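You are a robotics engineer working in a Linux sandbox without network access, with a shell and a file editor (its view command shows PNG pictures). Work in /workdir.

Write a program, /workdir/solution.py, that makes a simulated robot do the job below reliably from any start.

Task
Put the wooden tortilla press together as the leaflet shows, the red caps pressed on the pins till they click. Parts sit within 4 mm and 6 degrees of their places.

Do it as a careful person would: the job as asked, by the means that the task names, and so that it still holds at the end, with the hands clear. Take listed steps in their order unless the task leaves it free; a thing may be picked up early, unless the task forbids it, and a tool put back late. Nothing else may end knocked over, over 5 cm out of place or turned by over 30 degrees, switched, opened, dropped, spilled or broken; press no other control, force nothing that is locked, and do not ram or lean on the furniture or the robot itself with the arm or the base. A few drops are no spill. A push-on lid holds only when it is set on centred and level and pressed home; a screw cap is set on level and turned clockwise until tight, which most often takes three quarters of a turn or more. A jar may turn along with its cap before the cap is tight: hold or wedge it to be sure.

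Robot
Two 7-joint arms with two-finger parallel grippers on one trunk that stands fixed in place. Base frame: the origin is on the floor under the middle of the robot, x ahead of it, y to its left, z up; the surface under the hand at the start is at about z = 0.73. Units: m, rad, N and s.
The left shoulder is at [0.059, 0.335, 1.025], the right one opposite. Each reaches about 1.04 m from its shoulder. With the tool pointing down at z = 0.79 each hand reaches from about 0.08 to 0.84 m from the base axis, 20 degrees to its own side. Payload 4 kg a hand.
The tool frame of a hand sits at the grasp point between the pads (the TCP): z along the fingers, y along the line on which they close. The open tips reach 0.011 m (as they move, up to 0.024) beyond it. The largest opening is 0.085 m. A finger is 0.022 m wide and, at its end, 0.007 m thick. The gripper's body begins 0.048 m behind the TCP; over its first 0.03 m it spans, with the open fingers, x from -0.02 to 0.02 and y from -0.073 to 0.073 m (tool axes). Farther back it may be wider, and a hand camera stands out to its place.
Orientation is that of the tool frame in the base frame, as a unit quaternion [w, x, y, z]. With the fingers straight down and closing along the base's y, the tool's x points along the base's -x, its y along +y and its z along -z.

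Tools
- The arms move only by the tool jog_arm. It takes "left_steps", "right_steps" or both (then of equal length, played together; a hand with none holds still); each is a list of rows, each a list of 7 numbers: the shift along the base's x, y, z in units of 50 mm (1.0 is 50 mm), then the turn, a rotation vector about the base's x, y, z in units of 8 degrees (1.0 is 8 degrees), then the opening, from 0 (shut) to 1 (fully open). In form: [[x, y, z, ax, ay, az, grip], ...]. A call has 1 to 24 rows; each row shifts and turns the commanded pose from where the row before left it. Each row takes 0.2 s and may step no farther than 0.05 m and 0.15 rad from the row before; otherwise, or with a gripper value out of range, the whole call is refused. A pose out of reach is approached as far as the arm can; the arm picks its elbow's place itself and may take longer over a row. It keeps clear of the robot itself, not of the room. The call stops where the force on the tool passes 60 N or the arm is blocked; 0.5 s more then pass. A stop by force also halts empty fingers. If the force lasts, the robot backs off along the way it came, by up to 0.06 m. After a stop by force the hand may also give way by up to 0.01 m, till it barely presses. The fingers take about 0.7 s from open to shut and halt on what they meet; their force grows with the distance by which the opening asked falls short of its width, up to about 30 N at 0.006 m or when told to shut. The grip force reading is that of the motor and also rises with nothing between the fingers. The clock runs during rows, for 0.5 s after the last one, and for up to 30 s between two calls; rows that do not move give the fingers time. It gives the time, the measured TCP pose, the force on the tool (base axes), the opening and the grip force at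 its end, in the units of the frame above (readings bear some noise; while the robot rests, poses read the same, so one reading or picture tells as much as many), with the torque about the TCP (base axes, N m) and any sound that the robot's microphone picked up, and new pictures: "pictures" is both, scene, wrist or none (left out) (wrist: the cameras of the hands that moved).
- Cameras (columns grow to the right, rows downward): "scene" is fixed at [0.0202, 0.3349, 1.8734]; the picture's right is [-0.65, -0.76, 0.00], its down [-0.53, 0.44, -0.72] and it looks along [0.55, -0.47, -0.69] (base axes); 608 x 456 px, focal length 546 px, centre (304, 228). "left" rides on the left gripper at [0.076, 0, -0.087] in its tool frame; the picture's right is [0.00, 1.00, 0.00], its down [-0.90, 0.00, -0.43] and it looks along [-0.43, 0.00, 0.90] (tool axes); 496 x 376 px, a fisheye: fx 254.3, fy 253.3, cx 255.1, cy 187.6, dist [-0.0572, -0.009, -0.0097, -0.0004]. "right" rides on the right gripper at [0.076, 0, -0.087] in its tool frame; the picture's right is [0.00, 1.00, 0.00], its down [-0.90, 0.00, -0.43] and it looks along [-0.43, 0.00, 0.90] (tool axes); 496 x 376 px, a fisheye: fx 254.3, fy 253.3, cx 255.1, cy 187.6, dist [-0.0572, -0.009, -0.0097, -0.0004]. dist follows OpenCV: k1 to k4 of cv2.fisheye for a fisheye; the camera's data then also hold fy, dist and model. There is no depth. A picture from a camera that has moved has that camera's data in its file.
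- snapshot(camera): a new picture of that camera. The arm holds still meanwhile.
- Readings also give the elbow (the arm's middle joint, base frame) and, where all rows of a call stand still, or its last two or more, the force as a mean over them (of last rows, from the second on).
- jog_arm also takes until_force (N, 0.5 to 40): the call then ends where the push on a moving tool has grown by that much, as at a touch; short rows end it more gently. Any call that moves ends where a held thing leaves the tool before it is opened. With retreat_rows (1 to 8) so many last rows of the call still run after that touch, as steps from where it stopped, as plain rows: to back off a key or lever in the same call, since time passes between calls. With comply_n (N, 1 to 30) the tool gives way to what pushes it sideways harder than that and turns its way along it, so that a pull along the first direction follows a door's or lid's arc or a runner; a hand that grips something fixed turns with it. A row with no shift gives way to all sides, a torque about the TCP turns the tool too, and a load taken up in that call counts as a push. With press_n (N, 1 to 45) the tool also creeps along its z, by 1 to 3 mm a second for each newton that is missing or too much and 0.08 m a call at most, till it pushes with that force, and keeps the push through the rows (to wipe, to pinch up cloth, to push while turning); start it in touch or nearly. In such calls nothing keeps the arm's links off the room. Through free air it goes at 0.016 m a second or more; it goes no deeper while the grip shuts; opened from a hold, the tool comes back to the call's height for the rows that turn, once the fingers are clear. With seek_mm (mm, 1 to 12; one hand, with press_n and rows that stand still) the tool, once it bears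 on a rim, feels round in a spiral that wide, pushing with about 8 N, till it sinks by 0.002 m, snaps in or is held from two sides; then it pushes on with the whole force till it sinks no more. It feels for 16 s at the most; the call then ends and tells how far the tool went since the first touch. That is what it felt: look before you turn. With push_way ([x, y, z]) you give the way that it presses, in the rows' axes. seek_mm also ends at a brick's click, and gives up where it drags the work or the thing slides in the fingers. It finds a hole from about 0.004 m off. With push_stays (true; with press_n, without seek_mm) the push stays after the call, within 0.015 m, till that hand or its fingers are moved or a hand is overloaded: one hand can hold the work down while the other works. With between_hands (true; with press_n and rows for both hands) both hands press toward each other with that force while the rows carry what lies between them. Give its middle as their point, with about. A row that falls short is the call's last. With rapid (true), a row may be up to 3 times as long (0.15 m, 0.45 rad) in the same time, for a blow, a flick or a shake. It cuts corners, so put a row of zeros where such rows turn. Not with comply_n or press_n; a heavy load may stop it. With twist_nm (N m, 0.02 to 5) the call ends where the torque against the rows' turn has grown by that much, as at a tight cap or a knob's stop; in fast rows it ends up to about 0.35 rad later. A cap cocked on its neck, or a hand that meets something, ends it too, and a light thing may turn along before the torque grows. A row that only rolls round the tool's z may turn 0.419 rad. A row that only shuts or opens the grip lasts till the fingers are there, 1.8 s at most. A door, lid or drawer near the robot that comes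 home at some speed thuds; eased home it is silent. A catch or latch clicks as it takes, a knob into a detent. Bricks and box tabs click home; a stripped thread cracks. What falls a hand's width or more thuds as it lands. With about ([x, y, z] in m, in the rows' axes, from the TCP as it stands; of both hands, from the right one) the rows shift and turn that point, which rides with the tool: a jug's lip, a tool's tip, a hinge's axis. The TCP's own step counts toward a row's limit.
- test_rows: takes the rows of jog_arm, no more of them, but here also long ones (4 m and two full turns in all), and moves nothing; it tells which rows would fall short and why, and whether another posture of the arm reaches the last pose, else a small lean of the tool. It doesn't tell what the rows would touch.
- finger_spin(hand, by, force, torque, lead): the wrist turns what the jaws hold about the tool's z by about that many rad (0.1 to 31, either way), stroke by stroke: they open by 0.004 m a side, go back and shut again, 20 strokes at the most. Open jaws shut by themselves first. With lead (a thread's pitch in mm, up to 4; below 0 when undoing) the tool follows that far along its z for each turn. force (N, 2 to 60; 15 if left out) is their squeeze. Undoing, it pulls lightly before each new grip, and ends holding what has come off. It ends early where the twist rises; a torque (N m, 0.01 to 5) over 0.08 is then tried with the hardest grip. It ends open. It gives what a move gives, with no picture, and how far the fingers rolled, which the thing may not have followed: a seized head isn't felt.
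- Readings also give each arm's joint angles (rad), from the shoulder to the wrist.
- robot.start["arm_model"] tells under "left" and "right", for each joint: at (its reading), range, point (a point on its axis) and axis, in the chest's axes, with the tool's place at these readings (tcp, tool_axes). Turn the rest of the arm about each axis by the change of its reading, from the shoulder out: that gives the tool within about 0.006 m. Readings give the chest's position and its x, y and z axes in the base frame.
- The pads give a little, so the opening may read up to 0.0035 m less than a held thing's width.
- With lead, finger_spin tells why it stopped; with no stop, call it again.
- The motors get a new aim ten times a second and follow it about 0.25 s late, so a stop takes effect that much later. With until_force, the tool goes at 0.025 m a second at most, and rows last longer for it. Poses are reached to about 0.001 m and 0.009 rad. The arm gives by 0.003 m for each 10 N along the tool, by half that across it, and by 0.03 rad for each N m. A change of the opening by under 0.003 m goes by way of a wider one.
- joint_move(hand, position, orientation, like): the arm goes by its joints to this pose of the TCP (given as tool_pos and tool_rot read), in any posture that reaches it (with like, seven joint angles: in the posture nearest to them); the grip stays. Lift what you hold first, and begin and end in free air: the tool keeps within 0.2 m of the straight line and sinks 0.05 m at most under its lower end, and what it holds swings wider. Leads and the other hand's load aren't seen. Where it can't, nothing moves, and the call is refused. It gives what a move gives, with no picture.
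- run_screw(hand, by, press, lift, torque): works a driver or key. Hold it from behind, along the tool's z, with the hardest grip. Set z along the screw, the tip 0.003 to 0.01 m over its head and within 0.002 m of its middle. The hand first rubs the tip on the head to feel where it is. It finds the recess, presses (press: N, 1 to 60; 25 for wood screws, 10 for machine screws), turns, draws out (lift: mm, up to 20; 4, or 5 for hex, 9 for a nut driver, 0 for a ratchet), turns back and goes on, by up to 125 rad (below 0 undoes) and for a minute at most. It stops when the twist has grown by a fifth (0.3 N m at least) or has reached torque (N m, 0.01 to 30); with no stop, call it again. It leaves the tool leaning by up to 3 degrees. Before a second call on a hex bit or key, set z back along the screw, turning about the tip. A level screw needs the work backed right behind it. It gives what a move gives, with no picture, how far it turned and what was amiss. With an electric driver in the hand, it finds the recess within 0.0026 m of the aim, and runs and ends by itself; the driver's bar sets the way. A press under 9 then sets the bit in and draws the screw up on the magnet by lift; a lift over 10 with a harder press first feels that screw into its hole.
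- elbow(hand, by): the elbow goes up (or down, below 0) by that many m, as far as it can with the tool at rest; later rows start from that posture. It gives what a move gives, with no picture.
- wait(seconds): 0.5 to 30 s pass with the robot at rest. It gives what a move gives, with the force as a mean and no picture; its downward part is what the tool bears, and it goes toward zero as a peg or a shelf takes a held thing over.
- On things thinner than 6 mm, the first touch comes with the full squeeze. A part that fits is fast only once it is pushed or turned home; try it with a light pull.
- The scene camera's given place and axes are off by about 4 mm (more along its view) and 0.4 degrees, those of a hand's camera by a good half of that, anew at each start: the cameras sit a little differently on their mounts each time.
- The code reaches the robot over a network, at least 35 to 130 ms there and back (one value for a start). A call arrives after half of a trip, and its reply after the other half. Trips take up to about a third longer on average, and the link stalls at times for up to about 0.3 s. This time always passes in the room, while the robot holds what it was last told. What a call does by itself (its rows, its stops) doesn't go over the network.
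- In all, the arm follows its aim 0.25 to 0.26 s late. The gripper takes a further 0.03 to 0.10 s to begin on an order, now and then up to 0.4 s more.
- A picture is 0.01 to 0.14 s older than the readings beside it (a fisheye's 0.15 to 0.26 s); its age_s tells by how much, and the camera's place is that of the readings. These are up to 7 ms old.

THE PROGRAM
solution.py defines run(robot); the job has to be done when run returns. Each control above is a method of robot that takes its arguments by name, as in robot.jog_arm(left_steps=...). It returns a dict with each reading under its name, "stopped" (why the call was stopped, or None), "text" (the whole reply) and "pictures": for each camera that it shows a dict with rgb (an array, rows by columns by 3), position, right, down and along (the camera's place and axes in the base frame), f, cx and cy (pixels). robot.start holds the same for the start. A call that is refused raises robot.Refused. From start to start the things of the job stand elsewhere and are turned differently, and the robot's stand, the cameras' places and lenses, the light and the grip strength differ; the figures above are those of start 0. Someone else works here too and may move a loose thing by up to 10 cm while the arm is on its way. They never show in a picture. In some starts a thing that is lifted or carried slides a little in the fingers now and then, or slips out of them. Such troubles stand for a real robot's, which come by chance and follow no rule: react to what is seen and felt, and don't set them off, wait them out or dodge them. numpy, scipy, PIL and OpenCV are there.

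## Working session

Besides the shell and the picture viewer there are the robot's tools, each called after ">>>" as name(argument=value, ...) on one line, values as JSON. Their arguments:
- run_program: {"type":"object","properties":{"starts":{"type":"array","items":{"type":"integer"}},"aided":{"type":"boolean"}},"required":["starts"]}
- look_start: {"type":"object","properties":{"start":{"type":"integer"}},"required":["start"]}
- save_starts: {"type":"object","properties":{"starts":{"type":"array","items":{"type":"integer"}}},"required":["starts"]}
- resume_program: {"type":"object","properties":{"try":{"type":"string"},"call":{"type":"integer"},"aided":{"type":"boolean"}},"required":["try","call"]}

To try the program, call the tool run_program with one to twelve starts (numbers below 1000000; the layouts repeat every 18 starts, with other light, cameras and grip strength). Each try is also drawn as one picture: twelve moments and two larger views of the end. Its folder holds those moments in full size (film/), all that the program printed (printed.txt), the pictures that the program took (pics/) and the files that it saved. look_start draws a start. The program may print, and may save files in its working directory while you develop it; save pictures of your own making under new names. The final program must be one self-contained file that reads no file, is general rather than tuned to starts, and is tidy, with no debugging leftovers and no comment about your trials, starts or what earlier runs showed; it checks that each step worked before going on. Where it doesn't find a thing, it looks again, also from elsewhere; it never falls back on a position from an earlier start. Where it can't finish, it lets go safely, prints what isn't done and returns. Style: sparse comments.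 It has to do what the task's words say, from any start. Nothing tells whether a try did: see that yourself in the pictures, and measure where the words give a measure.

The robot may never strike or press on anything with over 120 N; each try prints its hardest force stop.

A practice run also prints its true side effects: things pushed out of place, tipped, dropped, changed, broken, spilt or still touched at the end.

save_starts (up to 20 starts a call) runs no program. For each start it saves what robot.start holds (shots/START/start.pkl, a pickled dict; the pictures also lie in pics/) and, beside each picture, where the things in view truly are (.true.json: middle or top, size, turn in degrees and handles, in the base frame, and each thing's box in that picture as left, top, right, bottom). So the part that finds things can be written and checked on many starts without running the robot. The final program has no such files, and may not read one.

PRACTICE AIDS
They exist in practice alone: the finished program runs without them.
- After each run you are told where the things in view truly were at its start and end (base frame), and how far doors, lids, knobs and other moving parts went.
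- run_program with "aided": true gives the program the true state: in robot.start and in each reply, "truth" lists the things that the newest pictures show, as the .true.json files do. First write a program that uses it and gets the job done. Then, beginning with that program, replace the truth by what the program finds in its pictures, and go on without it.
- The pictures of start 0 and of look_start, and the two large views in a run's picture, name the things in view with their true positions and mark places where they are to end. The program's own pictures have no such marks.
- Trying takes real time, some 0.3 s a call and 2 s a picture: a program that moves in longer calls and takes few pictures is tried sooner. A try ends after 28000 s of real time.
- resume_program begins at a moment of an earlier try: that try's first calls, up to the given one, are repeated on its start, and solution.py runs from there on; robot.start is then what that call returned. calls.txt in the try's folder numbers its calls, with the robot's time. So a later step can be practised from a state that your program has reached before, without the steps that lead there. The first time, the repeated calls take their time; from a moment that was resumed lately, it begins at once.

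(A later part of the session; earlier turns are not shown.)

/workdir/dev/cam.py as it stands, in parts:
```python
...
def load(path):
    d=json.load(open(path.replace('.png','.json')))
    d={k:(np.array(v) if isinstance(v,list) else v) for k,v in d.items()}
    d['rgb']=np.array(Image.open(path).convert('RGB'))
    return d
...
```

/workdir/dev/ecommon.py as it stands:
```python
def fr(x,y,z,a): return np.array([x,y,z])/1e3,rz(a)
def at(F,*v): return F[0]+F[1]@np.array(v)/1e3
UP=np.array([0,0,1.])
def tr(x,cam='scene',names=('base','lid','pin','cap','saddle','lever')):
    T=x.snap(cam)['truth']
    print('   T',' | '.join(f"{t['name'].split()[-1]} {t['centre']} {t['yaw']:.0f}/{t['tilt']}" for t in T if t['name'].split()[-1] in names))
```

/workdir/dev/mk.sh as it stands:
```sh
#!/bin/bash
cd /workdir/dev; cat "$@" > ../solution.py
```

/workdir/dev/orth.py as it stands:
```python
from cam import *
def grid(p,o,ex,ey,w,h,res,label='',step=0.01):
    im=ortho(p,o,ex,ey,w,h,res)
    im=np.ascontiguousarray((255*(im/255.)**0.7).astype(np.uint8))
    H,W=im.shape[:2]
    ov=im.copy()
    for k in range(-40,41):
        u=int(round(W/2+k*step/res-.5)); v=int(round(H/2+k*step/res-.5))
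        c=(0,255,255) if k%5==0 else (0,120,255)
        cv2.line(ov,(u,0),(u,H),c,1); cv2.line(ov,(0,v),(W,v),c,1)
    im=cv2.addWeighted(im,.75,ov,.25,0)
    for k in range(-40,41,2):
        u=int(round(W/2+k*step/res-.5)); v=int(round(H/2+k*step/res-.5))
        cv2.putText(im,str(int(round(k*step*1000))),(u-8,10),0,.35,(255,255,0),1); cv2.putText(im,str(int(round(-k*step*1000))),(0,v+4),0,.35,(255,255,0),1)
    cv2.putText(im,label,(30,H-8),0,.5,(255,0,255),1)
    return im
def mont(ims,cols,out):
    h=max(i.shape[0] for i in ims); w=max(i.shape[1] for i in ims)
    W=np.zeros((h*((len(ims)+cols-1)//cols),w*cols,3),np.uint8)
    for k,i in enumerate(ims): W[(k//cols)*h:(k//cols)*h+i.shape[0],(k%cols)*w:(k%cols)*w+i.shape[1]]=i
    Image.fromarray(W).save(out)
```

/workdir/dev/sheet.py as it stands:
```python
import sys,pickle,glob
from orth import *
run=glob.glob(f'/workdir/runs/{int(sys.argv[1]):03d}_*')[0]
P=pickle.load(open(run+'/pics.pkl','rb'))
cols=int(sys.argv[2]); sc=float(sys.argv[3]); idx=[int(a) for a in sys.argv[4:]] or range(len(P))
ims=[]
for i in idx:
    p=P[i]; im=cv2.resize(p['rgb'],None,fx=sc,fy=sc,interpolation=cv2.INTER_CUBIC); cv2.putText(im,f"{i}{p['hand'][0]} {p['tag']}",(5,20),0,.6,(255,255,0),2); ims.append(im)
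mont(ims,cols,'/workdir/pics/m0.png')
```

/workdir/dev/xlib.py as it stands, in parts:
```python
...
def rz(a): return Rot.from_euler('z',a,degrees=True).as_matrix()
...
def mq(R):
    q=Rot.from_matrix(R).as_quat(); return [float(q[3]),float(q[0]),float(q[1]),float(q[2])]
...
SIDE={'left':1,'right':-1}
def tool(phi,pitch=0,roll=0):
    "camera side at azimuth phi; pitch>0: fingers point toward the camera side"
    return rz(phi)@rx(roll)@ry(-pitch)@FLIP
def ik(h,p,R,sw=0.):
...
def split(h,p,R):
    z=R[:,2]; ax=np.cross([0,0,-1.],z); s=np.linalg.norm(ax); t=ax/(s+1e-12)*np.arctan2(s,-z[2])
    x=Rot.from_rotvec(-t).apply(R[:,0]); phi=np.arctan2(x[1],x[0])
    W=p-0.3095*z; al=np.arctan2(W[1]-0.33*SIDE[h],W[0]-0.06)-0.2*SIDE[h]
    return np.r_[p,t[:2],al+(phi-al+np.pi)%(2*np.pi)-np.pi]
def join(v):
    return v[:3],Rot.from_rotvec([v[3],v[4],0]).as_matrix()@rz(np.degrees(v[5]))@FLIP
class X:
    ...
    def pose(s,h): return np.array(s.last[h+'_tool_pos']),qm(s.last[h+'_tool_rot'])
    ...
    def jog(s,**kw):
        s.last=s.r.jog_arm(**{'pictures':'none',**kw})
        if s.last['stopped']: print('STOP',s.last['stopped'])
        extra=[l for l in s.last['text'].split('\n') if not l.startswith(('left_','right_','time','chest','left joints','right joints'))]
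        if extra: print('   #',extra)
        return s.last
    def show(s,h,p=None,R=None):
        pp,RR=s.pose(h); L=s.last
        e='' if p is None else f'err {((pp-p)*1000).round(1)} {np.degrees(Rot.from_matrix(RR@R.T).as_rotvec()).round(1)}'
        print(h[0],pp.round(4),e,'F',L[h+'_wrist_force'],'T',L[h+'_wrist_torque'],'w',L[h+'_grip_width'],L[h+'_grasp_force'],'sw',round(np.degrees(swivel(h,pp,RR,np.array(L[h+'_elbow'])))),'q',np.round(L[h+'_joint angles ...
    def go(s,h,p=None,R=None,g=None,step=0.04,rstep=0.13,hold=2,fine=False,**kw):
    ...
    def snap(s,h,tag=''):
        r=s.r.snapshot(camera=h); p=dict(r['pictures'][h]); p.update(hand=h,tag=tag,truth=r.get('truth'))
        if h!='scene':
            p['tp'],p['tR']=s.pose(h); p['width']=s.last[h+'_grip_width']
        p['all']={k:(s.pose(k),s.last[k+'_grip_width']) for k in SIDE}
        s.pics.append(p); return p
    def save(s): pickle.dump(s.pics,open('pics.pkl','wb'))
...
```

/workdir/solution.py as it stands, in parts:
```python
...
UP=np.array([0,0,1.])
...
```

>>> resume_program(try="007_start12", call=57, aided=true)

```text
start 12: the program ran to its end; ended at 122 s after 36 calls; force stops 0; side effects: wp cap0 is still touched; wp pin1 is still touched; picture: runs/008_start12/film.png
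truly, at the start (base frame, m): wooden press base middle [0.607, 0.064, 0.797], turned -90.0 degrees; wooden press lid middle [0.521, 0.359, 0.765], turned 60.0 degrees; iron saddle middle [0.701, 0.181, 0.752], turned -98.0 degrees; dark press lever middle [0.61, -0.081, 0.762], turned -90.0 degrees; hinge pin middle [0.693, -0.197, 0.762], turned -5.0 degrees; hinge pin middle [0.633, -0.198, 0.762], turned -5.0 degrees; red pin cap middle [0.563, -0.196, 0.762], turned 0.0 degrees; red pin cap middle [0.503, -0.196, 0.762], turned 0.0 degrees; white prep board middle [0.607, 0.064, 0.746], turned -90.0 degrees; dial middle [0.54, -0.61, 0.948], turned to 0.0 degrees (shut 0.0, open 355.0); kitchen timer middle [0.54, -0.61, 0.917], turned -100.0 degrees
truly, at the end (base frame, m): wooden press base middle [0.606, 0.062, 0.797], turned -91.0 degrees; wooden press lid middle [0.632, 0.059, 0.793], turned -90.0 degrees; iron saddle middle [0.701, 0.181, 0.752], turned -98.0 degrees; dark press lever middle [0.61, -0.081, 0.762], turned -90.0 degrees; hinge pin middle [0.693, -0.197, 0.762], turned 125.0 degrees; red pin cap middle [0.721, 0.018, 0.787], turned 0.0 degrees; red pin cap middle [0.502, -0.196, 0.762], turned 0.0 degrees; white prep board middle [0.607, 0.064, 0.746], turned -90.0 degrees; press leaflet middle [0.923, 0.012, 0.863], turned -82.0 degrees
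truly, parts that move: dial turns from 0 (shut) to 355 (open) degrees: 0 at the start, 0 to 0 on the way, 0 at the end
33.0 sw 17 q [ 0.6 -0.1  1.2 -1.9] t 114.9
l [0.7229 0.1334 0.8059]  F [-0.1, 2.7, 0.7] T [0.06, 0.02, -0.01] w 0.0001 22.9 sw 5 q [ 0.8 -0.3  1.2 -1.6] t 114.9
r [7.199e-01 5.000e-04 8.081e-01]  F [1.3, -2.0, 2.4] T [0.05, 0.01, -0.05] w 0.0217 32.9 sw 16 q [ 0.6 -0.1  1.2 -1.9] t 116.2
l [0.723  0.1324 0.8061]  F [0.6, 0.8, 0.7] T [0.01, -0.01, 0.0] w 0.0001 23.3 sw 5 q [ 0.8 -0.3  1.2 -1.6] t 116.2
   T base [0.606, 0.062, 0.797] -91/0 | lid [0.632, 0.059, 0.793] -90/0 | saddle [0.701, 0.181, 0.752] -98/0 | lever [0.61, -0.081, 0.762] -90/0 | pin [0.693, -0.197, 0.762] 122/90 | pin [0.721, 0.064, 0.787] 0/90 | cap [0.72, 0.011, 0.786] -5/89 | cap [0.502, -0.196, 0.762] 0/90
r [0.7202 0.004  0.808 ]  F [1.6, -1.5, 3.2] T [0.05, -0.05, -0.02] w 0.0217 32.5 sw 17 q [ 0.6 -0.1  1.2 -1.9] t 117.7
l [0.7229 0.1324 0.8059]  F [-1.1, 0.9, 0.7] T [0.04, 0.03, -0.01] w 0.0001 23.2 sw 5 q [ 0.8 -0.3  1.2 -1.6] t 117.7
r [0.7204 0.0056 0.8082]  F [0.8, -2.5, 2.4] T [-0.02, -0.02, -0.04] w 0.0217 33.0 sw 18 q [ 0.6 -0.1  1.2 -1.9] t 119.0
l [0.7229 0.1326 0.8059]  F [0.8, 1.1, -0.1] T [0.05, 0.02, -0.03] w 0.0001 23.1 sw 5 q [ 0.8 -0.3  1.2 -1.6] t 119.0
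   T base [0.606, 0.062, 0.797] -91/0 | lid [0.632, 0.059, 0.793] -90/0 | saddle [0.701, 0.181, 0.752] -98/0 | lever [0.61, -0.081, 0.762] -90/0 | pin [0.693, -0.197, 0.762] 124/90 | pin [0.721, 0.064, 0.787] 0/90 | cap [0.72, 0.016, 0.786] -5/89 | cap [0.502, -0.196, 0.762] 0/90
   # ['heard: snap']
r [0.7207 0.0071 0.8081]  F [0.5, -4.4, 2.8] T [0.06, -0.01, -0.05] w 0.0217 33.5 sw 17 q [ 0.6 -0.1  1.2 -1.9] t 120.4
l [0.7228 0.1335 0.8058]  F [-0.5, 1.4, 0.5] T [0.03, 0.0, 0.01] w 0.0001 22.7 sw 5 q [ 0.8 -0.3  1.2 -1.6] t 120.4
r [0.7208 0.0076 0.8081]  F [-1.6, -8.9, 3.4] T [-0.02, 0.02, -0.02] w 0.0217 32.3 sw 17 q [ 0.6 -0.1  1.2 -1.9] t 121.8
l [0.7228 0.1338 0.8058]  F [-0.6, 3.2, -0.5] T [0.1, 0.0, 0.01] w 0.0001 23.1 sw 5 q [ 0.8 -0.3  1.2 -1.6] t 121.8
   T base [0.606, 0.062, 0.797] -91/0 | lid [0.632, 0.059, 0.793] -90/0 | saddle [0.701, 0.181, 0.752] -98/0 | lever [0.61, -0.081, 0.762] -90/0 | pin [0.693, -0.197, 0.762] 125/90 | pin [0.721, 0.066, 0.787] 0/90 | cap [0.721, 0.018, 0.787] 0/90 | cap [0.502, -0.196, 0.762] 0/90
   T base [0.606, 0.062, 0.797] -91/0 | lid [0.632, 0.059, 0.793] -90/0 | saddle [0.701, 0.181, 0.752] -98/0 | lever [0.61, -0.081, 0.762] -90/0 | pin [0.693, -0.197, 0.762] 125/90 | pin [0.721, 0.066, 0.787] 0/90 | cap [0.721, 0.018, 0.787] 0/90 | cap [0.502, -0.196, 0.762] 0/90
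```

```bash
cd /workdir; cut -c1-330 runs/008_start12/printed.txt | sed 's/saddle.*lever[^|]*|//' | head -36; cd dev; python sheet.py 8 4 0.75 1 2 3 4 5 6 7 9 12 13
```

```text
r [0.7098 0.1024 0.8083]  F [1.9, 0.3, 2.1] T [0.01, 0.0, 0.01] w 0.0357 0.1 sw -9 q [ 1.   0.3  0.6 -2.6] t 84.2
r [0.6633 0.1006 0.873 ]  F [0.1, 0.6, 0.5] T [0.0, 0.03, 0.01] w 0.036 0.0 sw -11 q [ 1.2  0.3  0.7 -2.6] t 85.9
   T base [0.606, 0.062, 0.797] -91/0 | lid [0.632, 0.059, 0.793] -90/0 |  pin [0.693, -0.197, 0.762] -1/90 | pin [0.721, 0.064, 0.787] -1/90 | cap [0.562, -0.196, 0.762] 0/90 | cap [0.502, -0.196, 0.762] 0/90
r [ 0.5826 -0.1511  0.9194] err [ 2.6 -1.1 -0.6] [ 0.  -0.2  0.4] F [-0.1, -0.4, -0.3] T [0.02, -0.01, 0.0] w 0.036 0.0 sw 14 q [ 1.4 -0.1  1.  -1.7] t 88.4
r [ 0.5614 -0.2053  0.8343] err [-1.   0.9  1.2] [-0.   0.1 -0.1] F [0.2, 0.7, -0.8] T [-0.01, -0.01, -0.03] w 0.0344 0.0 sw 16 q [ 1.6 -0.1  0.8 -1.6] t 89.9
r [ 0.5611 -0.2058  0.7829] err [-1.3  0.4 -0.2] [-0.   0.1 -0.1] F [0.8, -0.1, -0.4] T [-0.02, 0.0, 0.0] w 0.0344 0.0 sw 16 q [ 1.6 -0.1  0.7 -1.5] t 93.0
r [ 0.5613 -0.2058  0.7831]  F [-0.4, -1.5, -0.4] T [-0.03, -0.05, 0.02] w 0.0344 0.0 sw 16 q [ 1.6 -0.1  0.7 -1.5] t 94.0
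r [ 0.5625 -0.2063  0.7841]  F [2.4, -0.4, 3.1] T [0.02, -0.04, -0.03] w 0.0217 32.5 sw 17 q [ 1.6 -0.1  0.7 -1.5] t 95.6
r [ 0.5617 -0.2054  0.8429]  F [0.5, 0.1, 0.7] T [-0.02, 0.03, 0.0] w 0.0217 32.5 sw 16 q [ 1.6 -0.1  0.8 -1.6] t 97.4
   T base [0.606, 0.062, 0.797] -91/0 | lid [0.632, 0.059, 0.793] -90/0 |  pin [0.693, -0.197, 0.762] 117/90 | pin [0.721, 0.064, 0.787] -1/90 | cap [0.561, -0.195, 0.821] 2/90 | cap [0.502, -0.196, 0.762] 0/90
l [0.7204 0.1522 0.8877] err [-1.7 -0.7  1.7] [-0.1  0.1 -0.2] F [0.3, -0.6, 0.6] T [0.01, 0.02, 0.0] w 0.0001 26.5 sw 4 q [ 0.8 -0.3  1.3 -1.6] t 101.0
l [0.7244 0.1516 0.8051] err [ 2.3 -1.3 -0.9] [ 0.2 -0.2  0.3] F [0.6, -0.4, -0.7] T [-0.03, -0.04, 0.01] w 0.0001 26.0 sw 6 q [ 0.8 -0.3  1.2 -1.6] t 102.6
   T base [0.606, 0.062, 0.797] -91/0 | lid [0.632, 0.059, 0.793] -90/0 |  pin [0.693, -0.197, 0.762] 117/90 | pin [0.721, 0.064, 0.787] -1/90 | cap [0.561, -0.195, 0.821] 2/90 | cap [0.502, -0.196, 0.762] 0/90
l [0.723  0.1327 0.8058]  F [0.0, 0.3, -0.2] T [0.05, 0.01, 0.02] w 0.0001 27.2 sw 5 q [ 0.8 -0.3  1.2 -1.6] t 105.2
   T base [0.606, 0.062, 0.797] -91/0 | lid [0.632, 0.059, 0.793] -90/0 |  pin [0.693, -0.197, 0.762] 117/90 | pin [0.721, 0.064, 0.787] -1/90 | cap [0.561, -0.195, 0.821] 2/90 | cap [0.502, -0.196, 0.762] 0/90
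r [ 0.7197 -0.0346  0.909 ] err [-0.1 -0.8  0.7] [ 0.1 -0.1 -0.1] F [-0.1, 0.6, -0.8] T [0.01, -0.03, -0.03] w 0.0217 32.2 sw 16 q [ 0.6 -0.1  1.4 -1.9] t 107.7
r [ 0.7171 -0.0162  0.8071] err [-2.7 -2.4 -1.2] [ 0.1  0.1 -0.1] F [0.3, -0.8, -0.9] T [0.0, 0.0, 0.03] w 0.0217 32.7 sw 17 q [ 0.7 -0.1  1.2 -1.9] t 109.3
   T base [0.606, 0.062, 0.797] -91/0 | lid [0.632, 0.059, 0.793] -90/0 |  pin [0.693, -0.197, 0.762] 119/90 | pin [0.721, 0.064, 0.787] -1/90 | cap [0.717, -0.006, 0.785] -5/89 | cap [0.502, -0.196, 0.762] 0/90
r [ 0.7182 -0.0116  0.8069]  F [0.6, 0.2, -0.1] T [-0.02, 0.03, -0.02] w 0.0217 33.1 sw 18 q [ 0.7 -0.1  1.2 -1.9] t 110.7
l [0.723  0.1326 0.8057]  F [-0.5, 1.2, 1.0] T [0.01, -0.02, 0.01] w 0.0001 22.7 sw 5 q [ 0.8 -0.3  1.2 -1.6] t 110.7
   T base [0.606, 0.062, 0.797] -91/0 | lid [0.632, 0.059, 0.793] -90/0 |  pin [0.693, -0.197, 0.762] 119/90 | pin [0.721, 0.064, 0.787] -1/90 | cap [0.718, -0.001, 0.785] -5/89 | cap [0.502, -0.196, 0.762] 0/90
r [ 0.7193 -0.0079  0.8072]  F [0.1, -0.4, 0.0] T [-0.06, 0.0, -0.01] w 0.0217 32.8 sw 17 q [ 0.7 -0.1  1.2 -1.9] t 112.1
l [0.723  0.1326 0.8057]  F [0.7, 0.2, 0.7] T [0.0, 0.0, -0.01] w 0.0001 23.2 sw 5 q [ 0.8 -0.3  1.2 -1.6] t 112.1
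r [ 0.7201 -0.0057  0.8074]  F [-0.6, -2.3, 2.8] T [-0.01, 0.01, -0.04] w 0.0217 33.1 sw 18 q [ 0.6 -0.1  1.2 -1.9] t 113.5
l [0.7229 0.1332 0.8058]  F [-0.1, 2.2, 0.2] T [0.03, 0.05, 0.0] w 0.0001 22.9 sw 5 q [ 0.8 -0.3  1.2 -1.6] t 113.5
   T base [0.606, 0.062, 0.797] -91/0 | lid [0.632, 0.059, 0.793] -90/0 |  pin [0.693, -0.197, 0.762] 121/90 | pin [0.721, 0.065, 0.787] 0/90 | cap [0.72, 0.005, 0.786] -6/89 | cap [0.502, -0.196, 0.762] 0/90
r [ 0.7203 -0.0044  0.8079]  F [0.3, -4.8, 1.5] T [-0.02, -0.02, 0.0] w 0.0217 33.0 sw 17 q [ 0.6 -0.1  1.2 -1.9] t 114.9
l [0.7229 0.1334 0.8059]  F [-0.1, 2.7, 0.7] T [0.06, 0.02, -0.01] w 0.0001 22.9 sw 5 q [ 0.8 -0.3  1.2 -1.6] t 114.9
r [7.199e-01 5.000e-04 8.081e-01]  F [1.3, -2.0, 2.4] T [0.05, 0.01, -0.05] w 0.0217 32.9 sw 16 q [ 0.6 -0.1  1.2 -1.9] t 116.2
l [0.723  0.1324 0.8061]  F [0.6, 0.8, 0.7] T [0.01, -0.01, 0.0] w 0.0001 23.3 sw 5 q [ 0.8 -0.3  1.2 -1.6] t 116.2
   T base [0.606, 0.062, 0.797] -91/0 | lid [0.632, 0.059, 0.793] -90/0 |  pin [0.693, -0.197, 0.762] 122/90 | pin [0.721, 0.064, 0.787] 0/90 | cap [0.72, 0.011, 0.786] -5/89 | cap [0.502, -0.196, 0.762] 0/90
r [0.7202 0.004  0.808 ]  F [1.6, -1.5, 3.2] T [0.05, -0.05, -0.02] w 0.0217 32.5 sw 17 q [ 0.6 -0.1  1.2 -1.9] t 117.7
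l [0.7229 0.1324 0.8059]  F [-1.1, 0.9, 0.7] T [0.04, 0.03, -0.01] w 0.0001 23.2 sw 5 q [ 0.8 -0.3  1.2 -1.6] t 117.7
r [0.7204 0.0056 0.8082]  F [0.8, -2.5, 2.4] T [-0.02, -0.02, -0.04] w 0.0217 33.0 sw 18 q [ 0.6 -0.1  1.2 -1.9] t 119.0
l [0.7229 0.1326 0.8059]  F [0.8, 1.1, -0.1] T [0.05, 0.02, -0.03] w 0.0001 23.1 sw 5 q [ 0.8 -0.3  1.2 -1.6] t 119.0
   T base [0.606, 0.062, 0.797] -91/0 | lid [0.632, 0.059, 0.793] -90/0 |  pin [0.693, -0.197, 0.762] 124/90 | pin [0.721, 0.064, 0.787] 0/90 | cap [0.72, 0.016, 0.786] -5/89 | cap [0.502, -0.196, 0.762] 0/90
```

View /workdir/pics/m0.png

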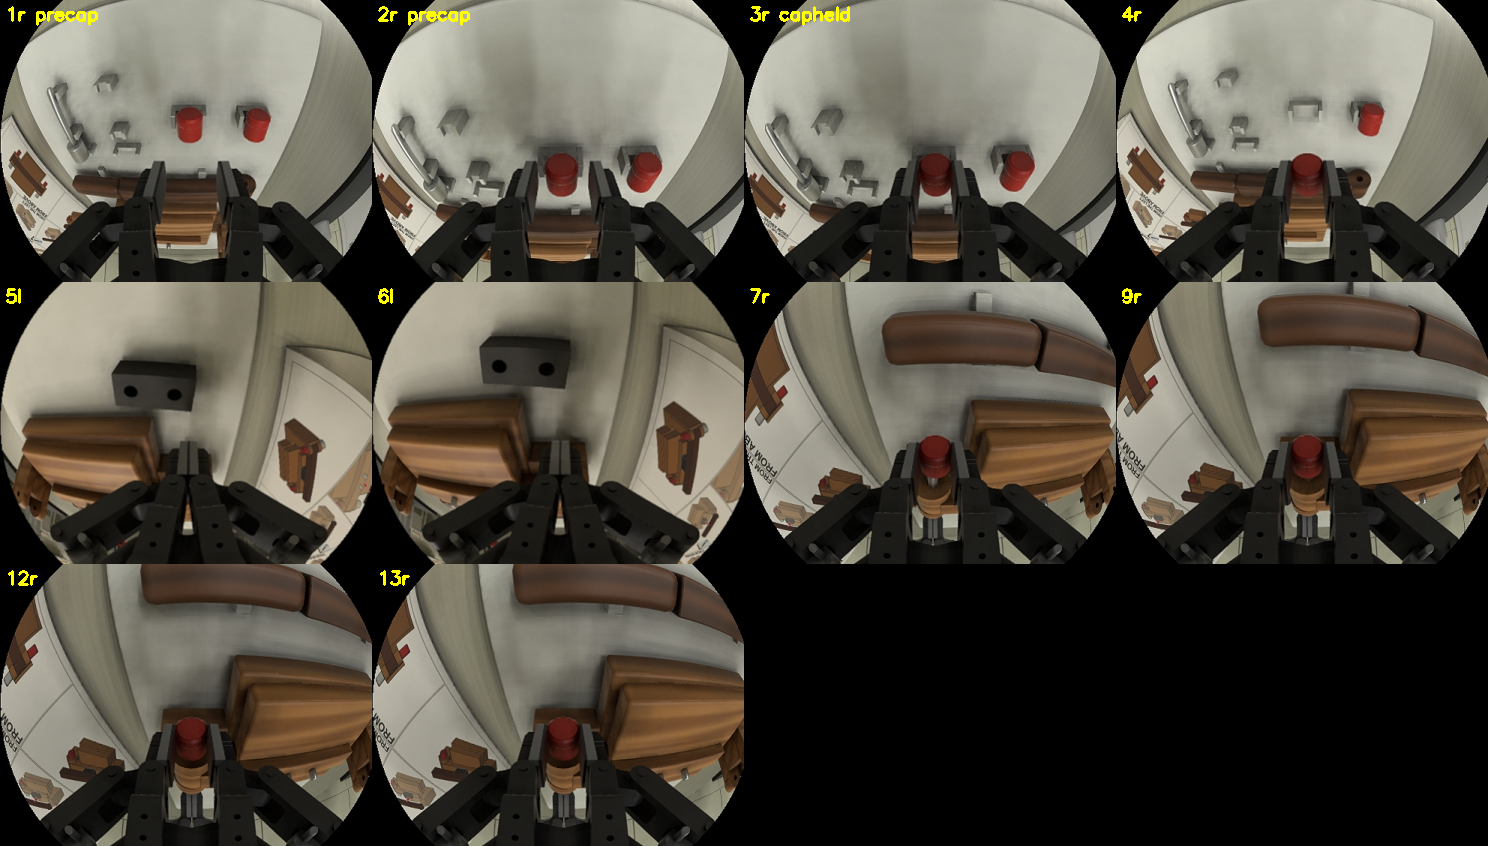

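```bash
cd /workdir/dev; cat > e7.py <<'EOF'
def run(robot):
    x=X(robot); h='right'; rng=np.random.default_rng(0)
    x.go(h,[.6,-.1,.95],tool(-90,-20))
    c=x.pose(h)[0].copy(); t0=c.copy()
    def mv(ds,**kw):
        x.jog(right_steps=[[float(v) for v in np.r_[d/.05,0,0,0,1]] for d in ds],**kw)
    def err(t): return ((x.pose(h)[0]-t)*1e3).round(1)
    for k in range(15):
        t=t0+rng.uniform(-1,1,3)*[.07,.07,.04]; d=t-c; L=np.linalg.norm(d); m=k%5
        if m==0: n=int(L/.04)+1; ds=[d/n]*n
        if m==1: n=int(L/.02)+4; s=np.linspace(0,1,n+1); s=1-(1-s)**2.5 if L<.05 else 10*s**3-15*s**4+6*s**5; ds=np.diff(s)[:,None]*d
        if m==2: n=int(L/.04)+1; ds=[d/n]*n+[d*0]*8
        if m==3: n=int(L/.04)+1; ds=[d*(1-.012/L)/n]*n+[d*.002/L]*6
        if m==4: n=int(L/.04)+1; ds=[d/n]*n+[np.eye(3)[i]*s*.002 for i,s in((0,1),(1,1),(2,1),(0,-1),(1,-1),(2,-1))]
        mv(ds); c=t.copy(); out=[f'{m} dir {(d/L).round(1)} e {err(t)}']
        x.last=robot.wait(seconds=1); out.append(f'wait {err(t)}')
        for j in range(3):
            e=(x.pose(h)[0]-t)*(.5 if k>=7 else 1); mv([-e]); c=c-e; out.append(f'corr {err(t)}')
        print(*out,'off',((c-t)*1e3).round(1))
    print(x.last['text'])
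    for ph in(-170,0,90,170):
        R=tool(ph); p=np.array([.55,-.15,.95]); q=ik(h,p,R,0.1)
        try:
            x.last=robot.joint_move(hand=h,position=[float(v) for v in p],orientation=mq(R),like=[float(v) for v in q]); x.show(h,p,R); print(q.round(2),x.last['right_joint angles'],x.last['text'].split('\n')[:2])
        except robot.Refused as e: print('REF',e)
    x.last=robot.elbow(hand=h,by=-.05); x.show(h,p,R)
    x.last=robot.elbow(hand=h,by=.1); x.show(h,p,R)
    print(robot.test_rows(right_steps=[[4,6,0,0,0,0,1],[4,2,-2,0,0,0,1]])['text'])
    print(robot.test_rows(right_steps=[[0,8,0,0,0,0,1]]))
EOF
./mk.sh xlib.py ecommon.py e7.py
```

```text
(no output)
```

>>> run_program(starts=[12], aided=true)

```text
start 12: the program ran to its end; ended at 136 s after 85 calls; force stops 0; side effects: none; picture: runs/009_start12/film.png
truly, at the start (base frame, m): wooden press base middle [0.607, 0.064, 0.797], turned -90.0 degrees; wooden press lid middle [0.521, 0.359, 0.765], turned 60.0 degrees; iron saddle middle [0.701, 0.181, 0.752], turned -98.0 degrees; dark press lever middle [0.61, -0.081, 0.762], turned -90.0 degrees; hinge pin middle [0.693, -0.197, 0.762], turned -5.0 degrees; hinge pin middle [0.633, -0.198, 0.762], turned -5.0 degrees; red pin cap middle [0.563, -0.196, 0.762], turned 0.0 degrees; red pin cap middle [0.503, -0.196, 0.762], turned 0.0 degrees; white prep board middle [0.607, 0.064, 0.746], turned -90.0 degrees; dial middle [0.54, -0.61, 0.948], turned to 0.0 degrees (shut 0.0, open 355.0); kitchen timer middle [0.54, -0.61, 0.917], turned -100.0 degrees
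truly, at the end (base frame, m): wooden press base middle [0.607, 0.064, 0.797], turned -90.0 degrees; wooden press lid middle [0.521, 0.359, 0.765], turned 60.0 degrees; iron saddle middle [0.701, 0.181, 0.752], turned -98.0 degrees; dark press lever middle [0.61, -0.081, 0.762], turned -90.0 degrees; hinge pin middle [0.693, -0.197, 0.762], turned -5.0 degrees; hinge pin middle [0.633, -0.198, 0.762], turned -5.0 degrees; red pin cap middle [0.563, -0.196, 0.762], turned 0.0 degrees; red pin cap middle [0.503, -0.196, 0.762], turned 0.0 degrees; white prep board middle [0.607, 0.064, 0.746], turned -90.0 degrees; press leaflet middle [0.923, 0.012, 0.863], turned -82.0 degrees
truly, parts that move: dial turns from 0 (shut) to 355 (open) degrees: 0 at the start, 0 to 0 on the way, 0 at the end
w 0.0852 0.1 sw 8 q [1.4 0.1 1.2 2.5] t 131.0
[ 0.25  0.58 -0.17  1.37  0.1   1.19  2.54] [0.241, 0.59, -0.185, 1.368, 0.108, 1.194, 2.531] ['time: 131.0', 'left_tool_pos: [0.5119, 0.1823, 1.0179]']
r [ 0.5501 -0.1497  0.9499] err [ 0.1  0.3 -0.1] [ 0.1  0.1 -0.1] F [1.5, -0.2, -0.4] T [-0.01, -0.06, -0.02] w 0.0852 0.0 sw 41 q [1.3 0.6 1.3 2.1] t 133.4
r [ 0.5499 -0.1496  0.9502] err [-0.1  0.4  0.2] [ 0.1  0.1 -0.1] F [-0.6, 0.4, 0.0] T [-0.01, 0.03, -0.02] w 0.0852 0.0 sw 12 q [1.4 0.2 1.2 2.5] t 135.5
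right hand would fall short: row 1, 2 (row 1: joint 4 at its end (1 is at the shoulder); short by 0.157 m and 0.0 rad; no clear posture reaches the last pose from here)
{'stopped': None, 'text': 'right hand would fall short: row 1 (row 1: the arm would meet the other arm; short by 0.157 m and 0.0 rad; no clear posture reaches the last pose from here)', 'right hand would fall short': 'row 1 (row 1: the arm would meet the other arm; short by 0.157 m and 0.0 rad; no clear posture reaches the last pose from here)', 'truth': [{'name': 'wooden press base', 'centre': [0.607, 0.064, 0.797], 'size': [0.17, 0.28, 0.111], 'yaw': -90.0, 'tilt': 0, 'foot_top_z': [0.742, 0.853]}, {'name': 'wooden press lid', 'centre': [0.521, 0.359, 0.765], 'size': [0.156, 0.21, 0.046], 'yaw': 60.0, 'tilt': 0, 'foot_top_z': [0.742, 0.788]}, {'name': 'iron saddle', 'centre': [0.701, 0.181, 0.752], 'size': [0.028, 0.056, 0.02], 'yaw': -98.0, 'tilt': 0, 'foot_top_z': [0.742, 0.762]}, {'name': 'dark press lever', 'centre': [0.61, -0.081, 0.762], 'size': [0.028, 0.266, 0.033], 'yaw': -90.0, 'tilt': 0, 'foot_top_z': [0.745, 0.778]}, {'name': 'hinge pin', 'centre': [0.693, -0.197, 0.762], 'size': [0.022, 0.022, 0.1], 'yaw': -5.0, 'tilt': 90, 'foot_top_z': [0.751, 0.773]}, {'name': 'hinge pin', 'centre': [0.633, -0.198, 0.762], 'size': [0.022, 0.022, 0.1], 'yaw': -5.0, 'tilt': 90, 'foot_top_z': [0.751, 0.773]}, {'name': 'red pin cap', 'centre': [0.563, -0.196, 0.762], 'size': [0.022, 0.022, 0.024], 'yaw': 0.0, 'tilt': 90, 'foot_top_z': [0.75, 0.774]}, {'name': 'red pin cap', 'centre': [0.503, -0.196, 0.762], 'size': [0.022, 0.022, 0.024], 'yaw': 0.0, 'tilt': 90, 'foot_top_z': [0.75, 0.774]}, {'name': 'white prep board', 'centre': [0.607, 0.064, 0.746], 'size': [0.74, 0.33, 0.031], 'yaw': -90.0, 'tilt': 0, 'foot_top_z':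 [0.73, 0.761]}, {'name': 'press leaflet', 'centre': [0.923, 0.012, 0.863], 'size': [0.42, 0.193, 0.265], 'yaw': -82.0, 'tilt': 0, 'foot_top_z': [0.73, 0.995]}], 'pictures': {}}
```

```bash
cd /workdir; cut -c1-400 runs/009_start12/printed.txt
```

```text
r [ 0.5993 -0.1004  0.948 ] err [-0.7 -0.4 -2. ] [-0.1  0.  -0.2] F [-0.1, -0.1, -0.1] T [0.04, 0.0, 0.0] w 0.0852 0.0 sw 1 q [ 1.3 -0.4  1.1 -1.6] t 8.9
0 dir [ 0.4 -0.6 -0.7] e [ 0.1 -1.   0.5] wait [ 0.2 -1.   0.2] corr [0.1 0.7 0.2] corr [0.2 0.6 0. ] corr [ 0.3 -0.8 -0.2] off [-0.6 -0.4 -0.5]
1 dir [-0.6  0.6  0.5] e [-0.5 -0.6  0.3] wait [-0.3 -0.8  0.1] corr [ 0.2 -0.1 -0.1] corr [ 0.3 -0.1 -0. ] corr [-0.1  0.6 -0. ] off [-0.2  0.9  0.1]
2 dir [ 0.9 -0.1 -0.3] e [-0.2 -0.4 -1.4] wait [-0.2 -0.4 -1.5] corr [ 0.7 -0.   1.3] corr [-0.5 -0.7 -0.2] corr [ 0.2  1.  -0.3] off [0.1 1.2 0.4]
3 dir [ 0.7  0.2 -0.7] e [-0.  -0.8 -0.8] wait [-0.  -0.8 -0.4] corr [ 0.6 -0.1 -0.4] corr [-0.1  0.7  0.7] corr [-0.8  0.1  0.8] off [-0.5  0.3  0.2]
4 dir [-0.1 -0.9  0.5] e [-0.1 -0.3 -0.1] wait [-0.1 -0.2  0. ] corr [-0.2 -0.2  0. ] corr [ 0.5  0.7 -0.1] corr [-0.2 -0.4  0. ] off [-0.1 -0.3  0. ]
0 dir [-0.6  0.8 -0.1] e [ 0.6 -0.  -1.5] wait [ 1.8  0.4 -1.7] corr [-0.7 -0.1  0.4] corr [ 0.1 -0.7  0.7] corr [-0.4 -0.   0.3] off [-1.2  0.5  0.7]
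1 dir [ 0.2 -0.8 -0.5] e [-0.9 -0.1 -0.7] wait [-0.8  0.2 -0.2] corr [ 0.5 -0.2 -0.2] corr [ 0.1 -0.8 -0.2] corr [0.4 1.  0.1] off [0.1 0.7 0.5]
2 dir [-0.4  0.5  0.8] e [-0.9  0.   0.4] wait [-0.9  0.   0.5] corr [-0.9  0.1  0.5] corr [ 0.6 -0.3 -0.7] corr [ 0.6 -0.2 -0.3] off [ 0.6  0.1 -0.2]
3 dir [ 0.8 -0.5  0.3] e [-0.8 -0.7  0.1] wait [-0.9 -0.4  0.3] corr [ 0.7 -0.9  0.6] corr [-0.1  0.2 -1. ] corr [ 0.5 -0.9  0.4] off [0.1 0.6 0. ]
4 dir [ 0.7  0.6 -0.4] e [-0.6 -0.5  0.3] wait [-0.5 -0.5  0.1] corr [-0.5 -0.5 -0. ] corr [-0.   0.9 -0.5] corr [0.8 0.1 0.7] off [0.5 0.  0.3]
0 dir [-0.6 -0.6 -0.6] e [ 0.1 -1.8 -1. ] wait [ 0.2 -2.3 -0.9] corr [ 0.5 -0.6 -0.3] corr [ 0.   0.5 -0.3] corr [-0.2  0.2  0.9] off [-0.4  1.3  0.8]
1 dir [0.2 0.8 0.6] e [ 0.4 -0.8  0.3] wait [ 0.4 -0.9  0.4] corr [ 0.4 -0.9  0.4] corr [-0.2  0.2 -0.6] corr [-0.1  0.1 -0.3] off [-0.3  0.9 -0.1]
2 dir [-0.4  0.6  0.6] e [-0.3  0.1 -1.1] wait [-0.3  0.1 -1.1] corr [-0.5  0.2 -0.3] corr [ 0.6 -0.7  0.2] corr [ 0.5 -0.5 -0. ] off [0.1 0.2 0.6]
3 dir [-0.3 -0.6 -0.7] e [-0.5 -1.5  1.4] wait [-0.5 -1.4  1.1] corr [ 0.  -0.3 -0.6] corr [-0.2 -0.1 -0.2] corr [0.7 0.6 1.2] off [ 0.3  0.9 -0.1]
4 dir [ 0.7 -0.7  0.1] e [ 0.8 -1.6 -0.1] wait [ 0.8 -1.5 -0.1] corr [-0.2 -0.5  0.7] corr [ 0.1 -0.3 -0.2] corr [-0.  -0.4 -0.2] off [-0.3  1.2 -0.2]
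time: 97.2
left_tool_pos: [0.5119, 0.1823, 1.018]
left_tool_rot: [0.0, 0.0, 1.0, 0.0]
left_wrist_force: [-1.1, -0.4, -0.4]
left_wrist_torque: [0.01, 0.02, 0.01]
left_grip_width: 0.0852
left_grasp_force: 0.1
left_joint angles: [-0.204, 0.567, -0.885, 1.391, 0.436, 1.386, 2.459]
left_elbow: [0.2759, 0.3819, 1.3841]
right_tool_pos: [0.6125, -0.1235, 0.9391]
right_tool_rot: [0.123, -0.696, 0.697, 0.124]
right_wrist_force: [0.2, 0.3, 0.2]
right_wrist_torque: [-0.04, 0.01, -0.03]
right_grip_width: 0.0852
right_grasp_force: 0.1
right_joint angles: [0.199, 0.696, 0.04, 1.258, -0.407, 1.159, -1.581]
right_elbow: [0.3256, -0.2855, 1.3477]
right joints allow a turn about the tool's z of: [1.745, -5.585]
chest position: [0.0001, -0.0001, 1.0247]
chest axes: [[1.0, 0.0, 0.0], [0.0, 1.0, 0.0], [0.0, 0.0, 1.0]]
r [ 0.5499 -0.1496  0.9502] err [-0.1  0.4  0.2] [ 0.2 -0.1 -0.1] F [0.1, -0.7, 0.6] T [0.0, -0.01, 0.01] w 0.0852 0.1 sw 8 q [1.4 0.1 1.2 2.9] t 110.8
[ 0.25  0.58 -0.17  1.37  0.1   1.19  2.89] [0.239, 0.588, -0.185, 1.372, 0.106, 1.189, 2.88] ['time: 110.8', 'left_tool_pos: [0.5119, 0.1823, 1.018]']
r [ 0.55   -0.1503  0.9497] err [ 0.  -0.3 -0.3] [0.2 0.  0.3] F [0.2, 0.0, -1.1] T [-0.01, 0.02, -0.02] w 0.0852 0.1 sw 6 q [ 1.4  0.1  1.2 -0.4] t 121.0
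[ 0.25  0.58 -0.17  1.37  0.1   1.19 -0.43] [0.271, 0.586, -0.131, 1.372, 0.075, 1.189, -0.401] ['time: 121.0', 'left_tool_pos: [0.5119, 0.1823, 1.0179]']
r [ 0.5504 -0.15    0.9504] err [0.4 0.  0.4] [-0.  -0.2  0.2] F [-1.3, -1.1, 0.6] T [0.01, 0.01, -0.01] w 0.0852 0.0 sw 7 q [1.4 0.1 1.2 1.1] t 126.3
[ 0.25  0.58 -0.17  1.37  0.1   1.19  1.14] [0.243, 0.588, -0.183, 1.37, 0.11, 1.19, 1.138] ['time: 126.3', 'left_tool_pos: [0.5119, 0.1823, 1.018]']
r [ 0.5501 -0.1497  0.9502] err [0.1 0.3 0.2] [ 0.1  0.1 -0.1] F [0.0, -1.0, 0.0] T [0.02, -0.03, 0.0] w 0.0852 0.1 sw 8 q [1.4 0.1 1.2 2.5] t 131.0
[ 0.25  0.58 -0.17  1.37  0.1   1.19  2.54] [0.241, 0.59, -0.185, 1.368, 0.108, 1.194, 2.531] ['time: 131.0', 'left_tool_pos: [0.5119, 0.1823, 1.0179]']
r [ 0.5501 -0.1497  0.9499] err [ 0.1  0.3 -0.1] [ 0.1  0.1 -0.1] F [1.5, -0.2, -0.4] T [-0.01, -0.06, -0.02] w 0.0852 0.0 sw 41 q [1.3 0.6 1.3 2.1] t 133.4
r [ 0.5499 -0.1496  0.9502] err [-0.1  0.4  0.2] [ 0.1  0.1 -0.1] F [-0.6, 0.4, 0.0] T [-0.01, 0.03, -0.02] w 0.0852 0.0 sw 12 q [1.4 0.2 1.2 2.5] t 135.5
right hand would fall short: row 1, 2 (row 1: joint 4 at its end (1 is at the shoulder); short by 0.157 m and 0.0 rad; no clear posture reaches the last pose from here)
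{'stopped': None, 'text': 'right hand would fall short: row 1 (row 1: the arm would meet the other arm; short by 0.157 m and 0.0 rad; no clear posture reaches the last pose from here)', 'right hand would fall short': 'row 1 (row 1: the arm would meet the other arm; short by 0.157 m and 0.0 rad; no clear posture reaches the last pose from here)', 'truth': [{'name': 'wooden press base', 'centre': [0
```

```bash
cd /workdir/dev; python - <<'EOF'
import json,pickle,numpy as np
for s in range(18):
    T={}
    for c in('scene','left','right'):
        for t in json.load(open(f'../shots/{s}/pics/000_{c}.true.json'))['things']: T.setdefault(t['name'].split()[-1],t)
    print(s,' | '.join(f"{k} {T[k]['centre']} {T[k]['yaw']:.0f}/{T[k].get('tilt')}" for k in('board','base','lid','saddle','lever') if k in T).replace('0.','.'))
st=pickle.load(open('../shots/0/start.pkl','rb'))
print([j['range'] for j in st['arm_model']['right']['joints']] if 'joints' in st['arm_model']['right'] else st['arm_model']['right'].keys())
print(st.keys())
EOF
cat > e8.py <<'EOF'
def run(robot):
    x=X(robot); x.quiet=True
    def things():
        D={}
        for t in x.last['truth']:
            n=t['name'].split()[-1]
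            if n in('base','lid','pin','cap','saddle','lever','board'): D.setdefault(n,[]).append(t)
        return D
    seen={}
    def watch(tag,skip=None):
        for n,L in things().items():
            for t in L:
                c=np.array(t['centre']); old=seen.setdefault(n,[])
                if n!=skip and old and len(old)>=(2 if n in('pin','cap') else 1) and min(np.linalg.norm(c-o) for o in old)>.004: print('MOVED',tag,x.last['time'],n,old,c,t['yaw'],t['tilt'])
            seen[n]=[np.array(t['centre']) for t in L]
    watch('start'); by=things()['board'][0]['yaw']+90
    x.go('left',[.4,.33,1.04],tool(-90)); x.go('right',[.4,-.33,1.04],tool(90)); watch('park')
    for n,h in(('lid','left'),('pin','right'),('cap','right'),('saddle','left'),('lever','right')):
        def grasp():
            t=min(things()[n],key=lambda t:t['centre'][0]); c=np.array(t['centre']); a=t['yaw']+90
            if n=='pin': R=tool(by-90); return c+rz(by)@[0,.030,.014],R
            if n=='cap': R=tool(by-90,-20); return c+rz(by)@[0,-.002,-.0015]-.024*R[:,2],R
            d={'lid':[-.018,0,.0215],'saddle':[0,0,.018],'lever':[-.004,0,.018]}[n]
            return c+rz(a)@d,tool((a+90)%180-90)
        if n not in things(): print('no',n); continue
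        for k in range(2):
            g,R=grasp()
            if x.go(h,g+.13*UP,R,g=.55 if n not in('pin','cap') else .4) is None: break
            watch('hover '+n); x.go(h,g+.04*UP,R,step=.02); watch('low '+n)
            if np.linalg.norm(grasp()[0]-g)<.003: break
        else: continue
        if x.go(h,g,R,until_force=8) is None: continue
        watch('at '+n); x.jog(**{h+'_steps':[[0]*7]*3}); x.grip[h]=0
        def rel():
            p,Rm=x.pose(h); t=min(things()[n],key=lambda t:np.linalg.norm(t['centre']-p)); return (np.array(t['centre'])-p)*1e3,t
        r0,t0=rel(); T0=x.last['time']; out=[]; lost=False
        s=SIDE[h]
        for d in [[0,0,.03]]*4+[[-.04,0,0]]*3+[[.04,0,0]]*3+[[0,0,-.05]]*2:
            x.jog(**{h+'_steps':[[float(v) for v in np.r_[np.array(d)/3/.05,0,0,0,0]]]*3}); r,t=rel(); watch('carry '+n,n)
            if np.linalg.norm(r-r0)>1.6 or abs(t['tilt']-t0['tilt'])>1: out.append(f"[{x.last['time']-T0:.1f}s h{(x.pose(h)[0][2]-g[2])*1e3:.0f} d{(r-r0).round()} tilt {t['tilt']} w{x.last[h+'_grip_width']}]"); r0,t0=r,t
            if x.last[h+'_grip_width']<.015 or x.last['stopped']: lost=True; break
        print(n,'LOST' if lost else 'ok',*out)
        if lost:
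            x.last=robot.wait(seconds=3); print('  lies',rel()[1]); x.snap(h,'lost '+n)
        else:
            x.go(h,g-.002*UP,R,until_force=3); x.jog(**{h+'_steps':[[0]*6+[.5]]*3}); x.grip[h]=.5
        x.go(h,g+.14*UP,R); watch('left '+n,n); x.go(h,[.4,.33*s,1.04],R)
    x.save()
EOF
./mk.sh xlib.py e8.py; sed -i 's/^def run(robot):/UP=np.array([0,0,1.])\ndef run(robot):/' ../solution.py
```

```text
0 board [.72, -.025, .746] -90/0 | base [.666, -.024, .797] -81/0 | lid [.753, .265, .765] -121/0 | saddle [.69, .115, .752] -90/0 | lever [.722, -.17, .762] -90/0
1 board [.612, .049, .746] -89/0 | base [.491, .09, .796] 2/2 | lid [.53, .411, .765] 38/0 | saddle [.641, .2, .752] 119/0 | lever [.617, -.096, .762] -89/0
2 board [.61, .128, .746] -90/0 | base [.61, .128, .797] -90/0 | lid [.658, .474, .765] -14/0 | saddle [.639, .271, .752] 16/0 | lever [.558, .0, .762] -88/0
3 board [.709, .105, .746] -89/0 | base [.709, .105, .797] -89/0 | lid [.719, .423, .765] -37/0 | saddle [.691, .251, .752] -111/0 | lever [.609, -.042, .759] -99/5
4 board [.64, .106, .746] -95/0 | base [.543, .12, .797] -90/0 | lid [.627, .458, .765] 103/0 | saddle [.738, .25, .752] 162/0 | lever [.499, -.032, .757] -106/5
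5 board [.664, .073, .746] -89/0 | base [.664, .073, .797] -89/0 | lid [.651, .405, .765] 19/0 | saddle [.603, .234, .752] -35/0 | lever [.477, -.062, .754] -99/4
6 board [.653, .024, .746] -91/0 | base [.653, .024, .797] -91/0 | lid [.652, .384, .765] 92/0 | saddle [.564, .171, .752] -57/0 | lever [.652, -.121, .762] -91/0
7 base [.712, .03, .797] -90/0 | lid [.667, .357, .765] 162/0 | saddle [.723, .164, .752] 69/0 | lever [.51, -.203, .744] -8/1
8 board [.705, -.032, .746] -91/0 | base [.705, -.032, .797] -91/0 | lid [.728, .298, .765] 144/0 | saddle [.7, .113, .752] 142/0 | lever [.703, -.177, .762] -91/0
9 board [.702, -.05, .746] -91/0 | base [.702, -.05, .797] -91/0 | lid [.701, .263, .765] -132/0 | saddle [.752, .074, .752] -81/0 | lever [.702, -.195, .762] -91/0
10 board [.657, .178, .746] -92/0 | base [.657, .178, .797] -92/0 | lid [.588, .5, .765] -171/0 | saddle [.54, .31, .752] 37/0 | lever [.655, .033, .762] -92/0
11 board [.718, .168, .746] -91/0 | base [.718, .168, .797] -91/0 | lid [.735, .504, .765] 150/0 | saddle [.591, .303, .752] -157/0 | lever [.718, .023, .762] -91/0
12 board [.607, .064, .746] -90/0 | base [.607, .064, .797] -90/0 | lid [.521, .359, .765] 60/0 | saddle [.701, .181, .752] -98/0 | lever [.61, -.081, .762] -90/0
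13 board [.605, .049, .746] -89/0 | base [.605, .049, .797] -89/0 | lid [.594, .392, .765] -25/0 | saddle [.471, .188, .752] 140/0 | lever [.608, -.096, .762] -89/0
14 board [.617, .159, .746] -90/0 | base [.549, .125, .797] 99/0 | lid [.556, .457, .765] 93/0 | saddle [.48, .297, .752] 48/0 | lever [.574, -.027, .756] -90/1
15 board [.664, .127, .746] -91/0 | base [.664, .127, .797] -91/0 | lid [.605, .42, .765] 104/0 | saddle [.671, .276, .752] -80/0 | lever [.698, -.022, .762] -93/0
16 board [.664, .022, .746] -91/0 | base [.664, .022, .797] -91/0 | lid [.621, .34, .765] -148/0 | saddle [.53, .169, .752] -173/0 | lever [.494, -.151, .754] 70/2
17 board [.601, .075, .746] -93/0 | base [.601, .075, .797] -93/0 | lid [.511, .32, .765] -18/0 | saddle [.67, .198, .752] -60/0 | lever [.596, -.07, .762] -93/0
dict_keys(['at', 'range', 'point', 'axis', 'slides', 'tcp', 'tool_axes'])
dict_keys(['stopped', 'text', 'time', 'left_tool_pos', 'left_tool_rot', 'left_wrist_force', 'left_wrist_torque', 'left_grip_width', 'left_grasp_force', 'left_joint angles', 'left_elbow', 'right_tool_pos', 'right_tool_rot', 'right_wrist_force', 'right_wrist_torque', 'right_grip_width', 'right_grasp_force', 'right_joint angles', 'right_elbow', 'chest position', 'chest axes', 'pictures', 'arm_model'])
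```

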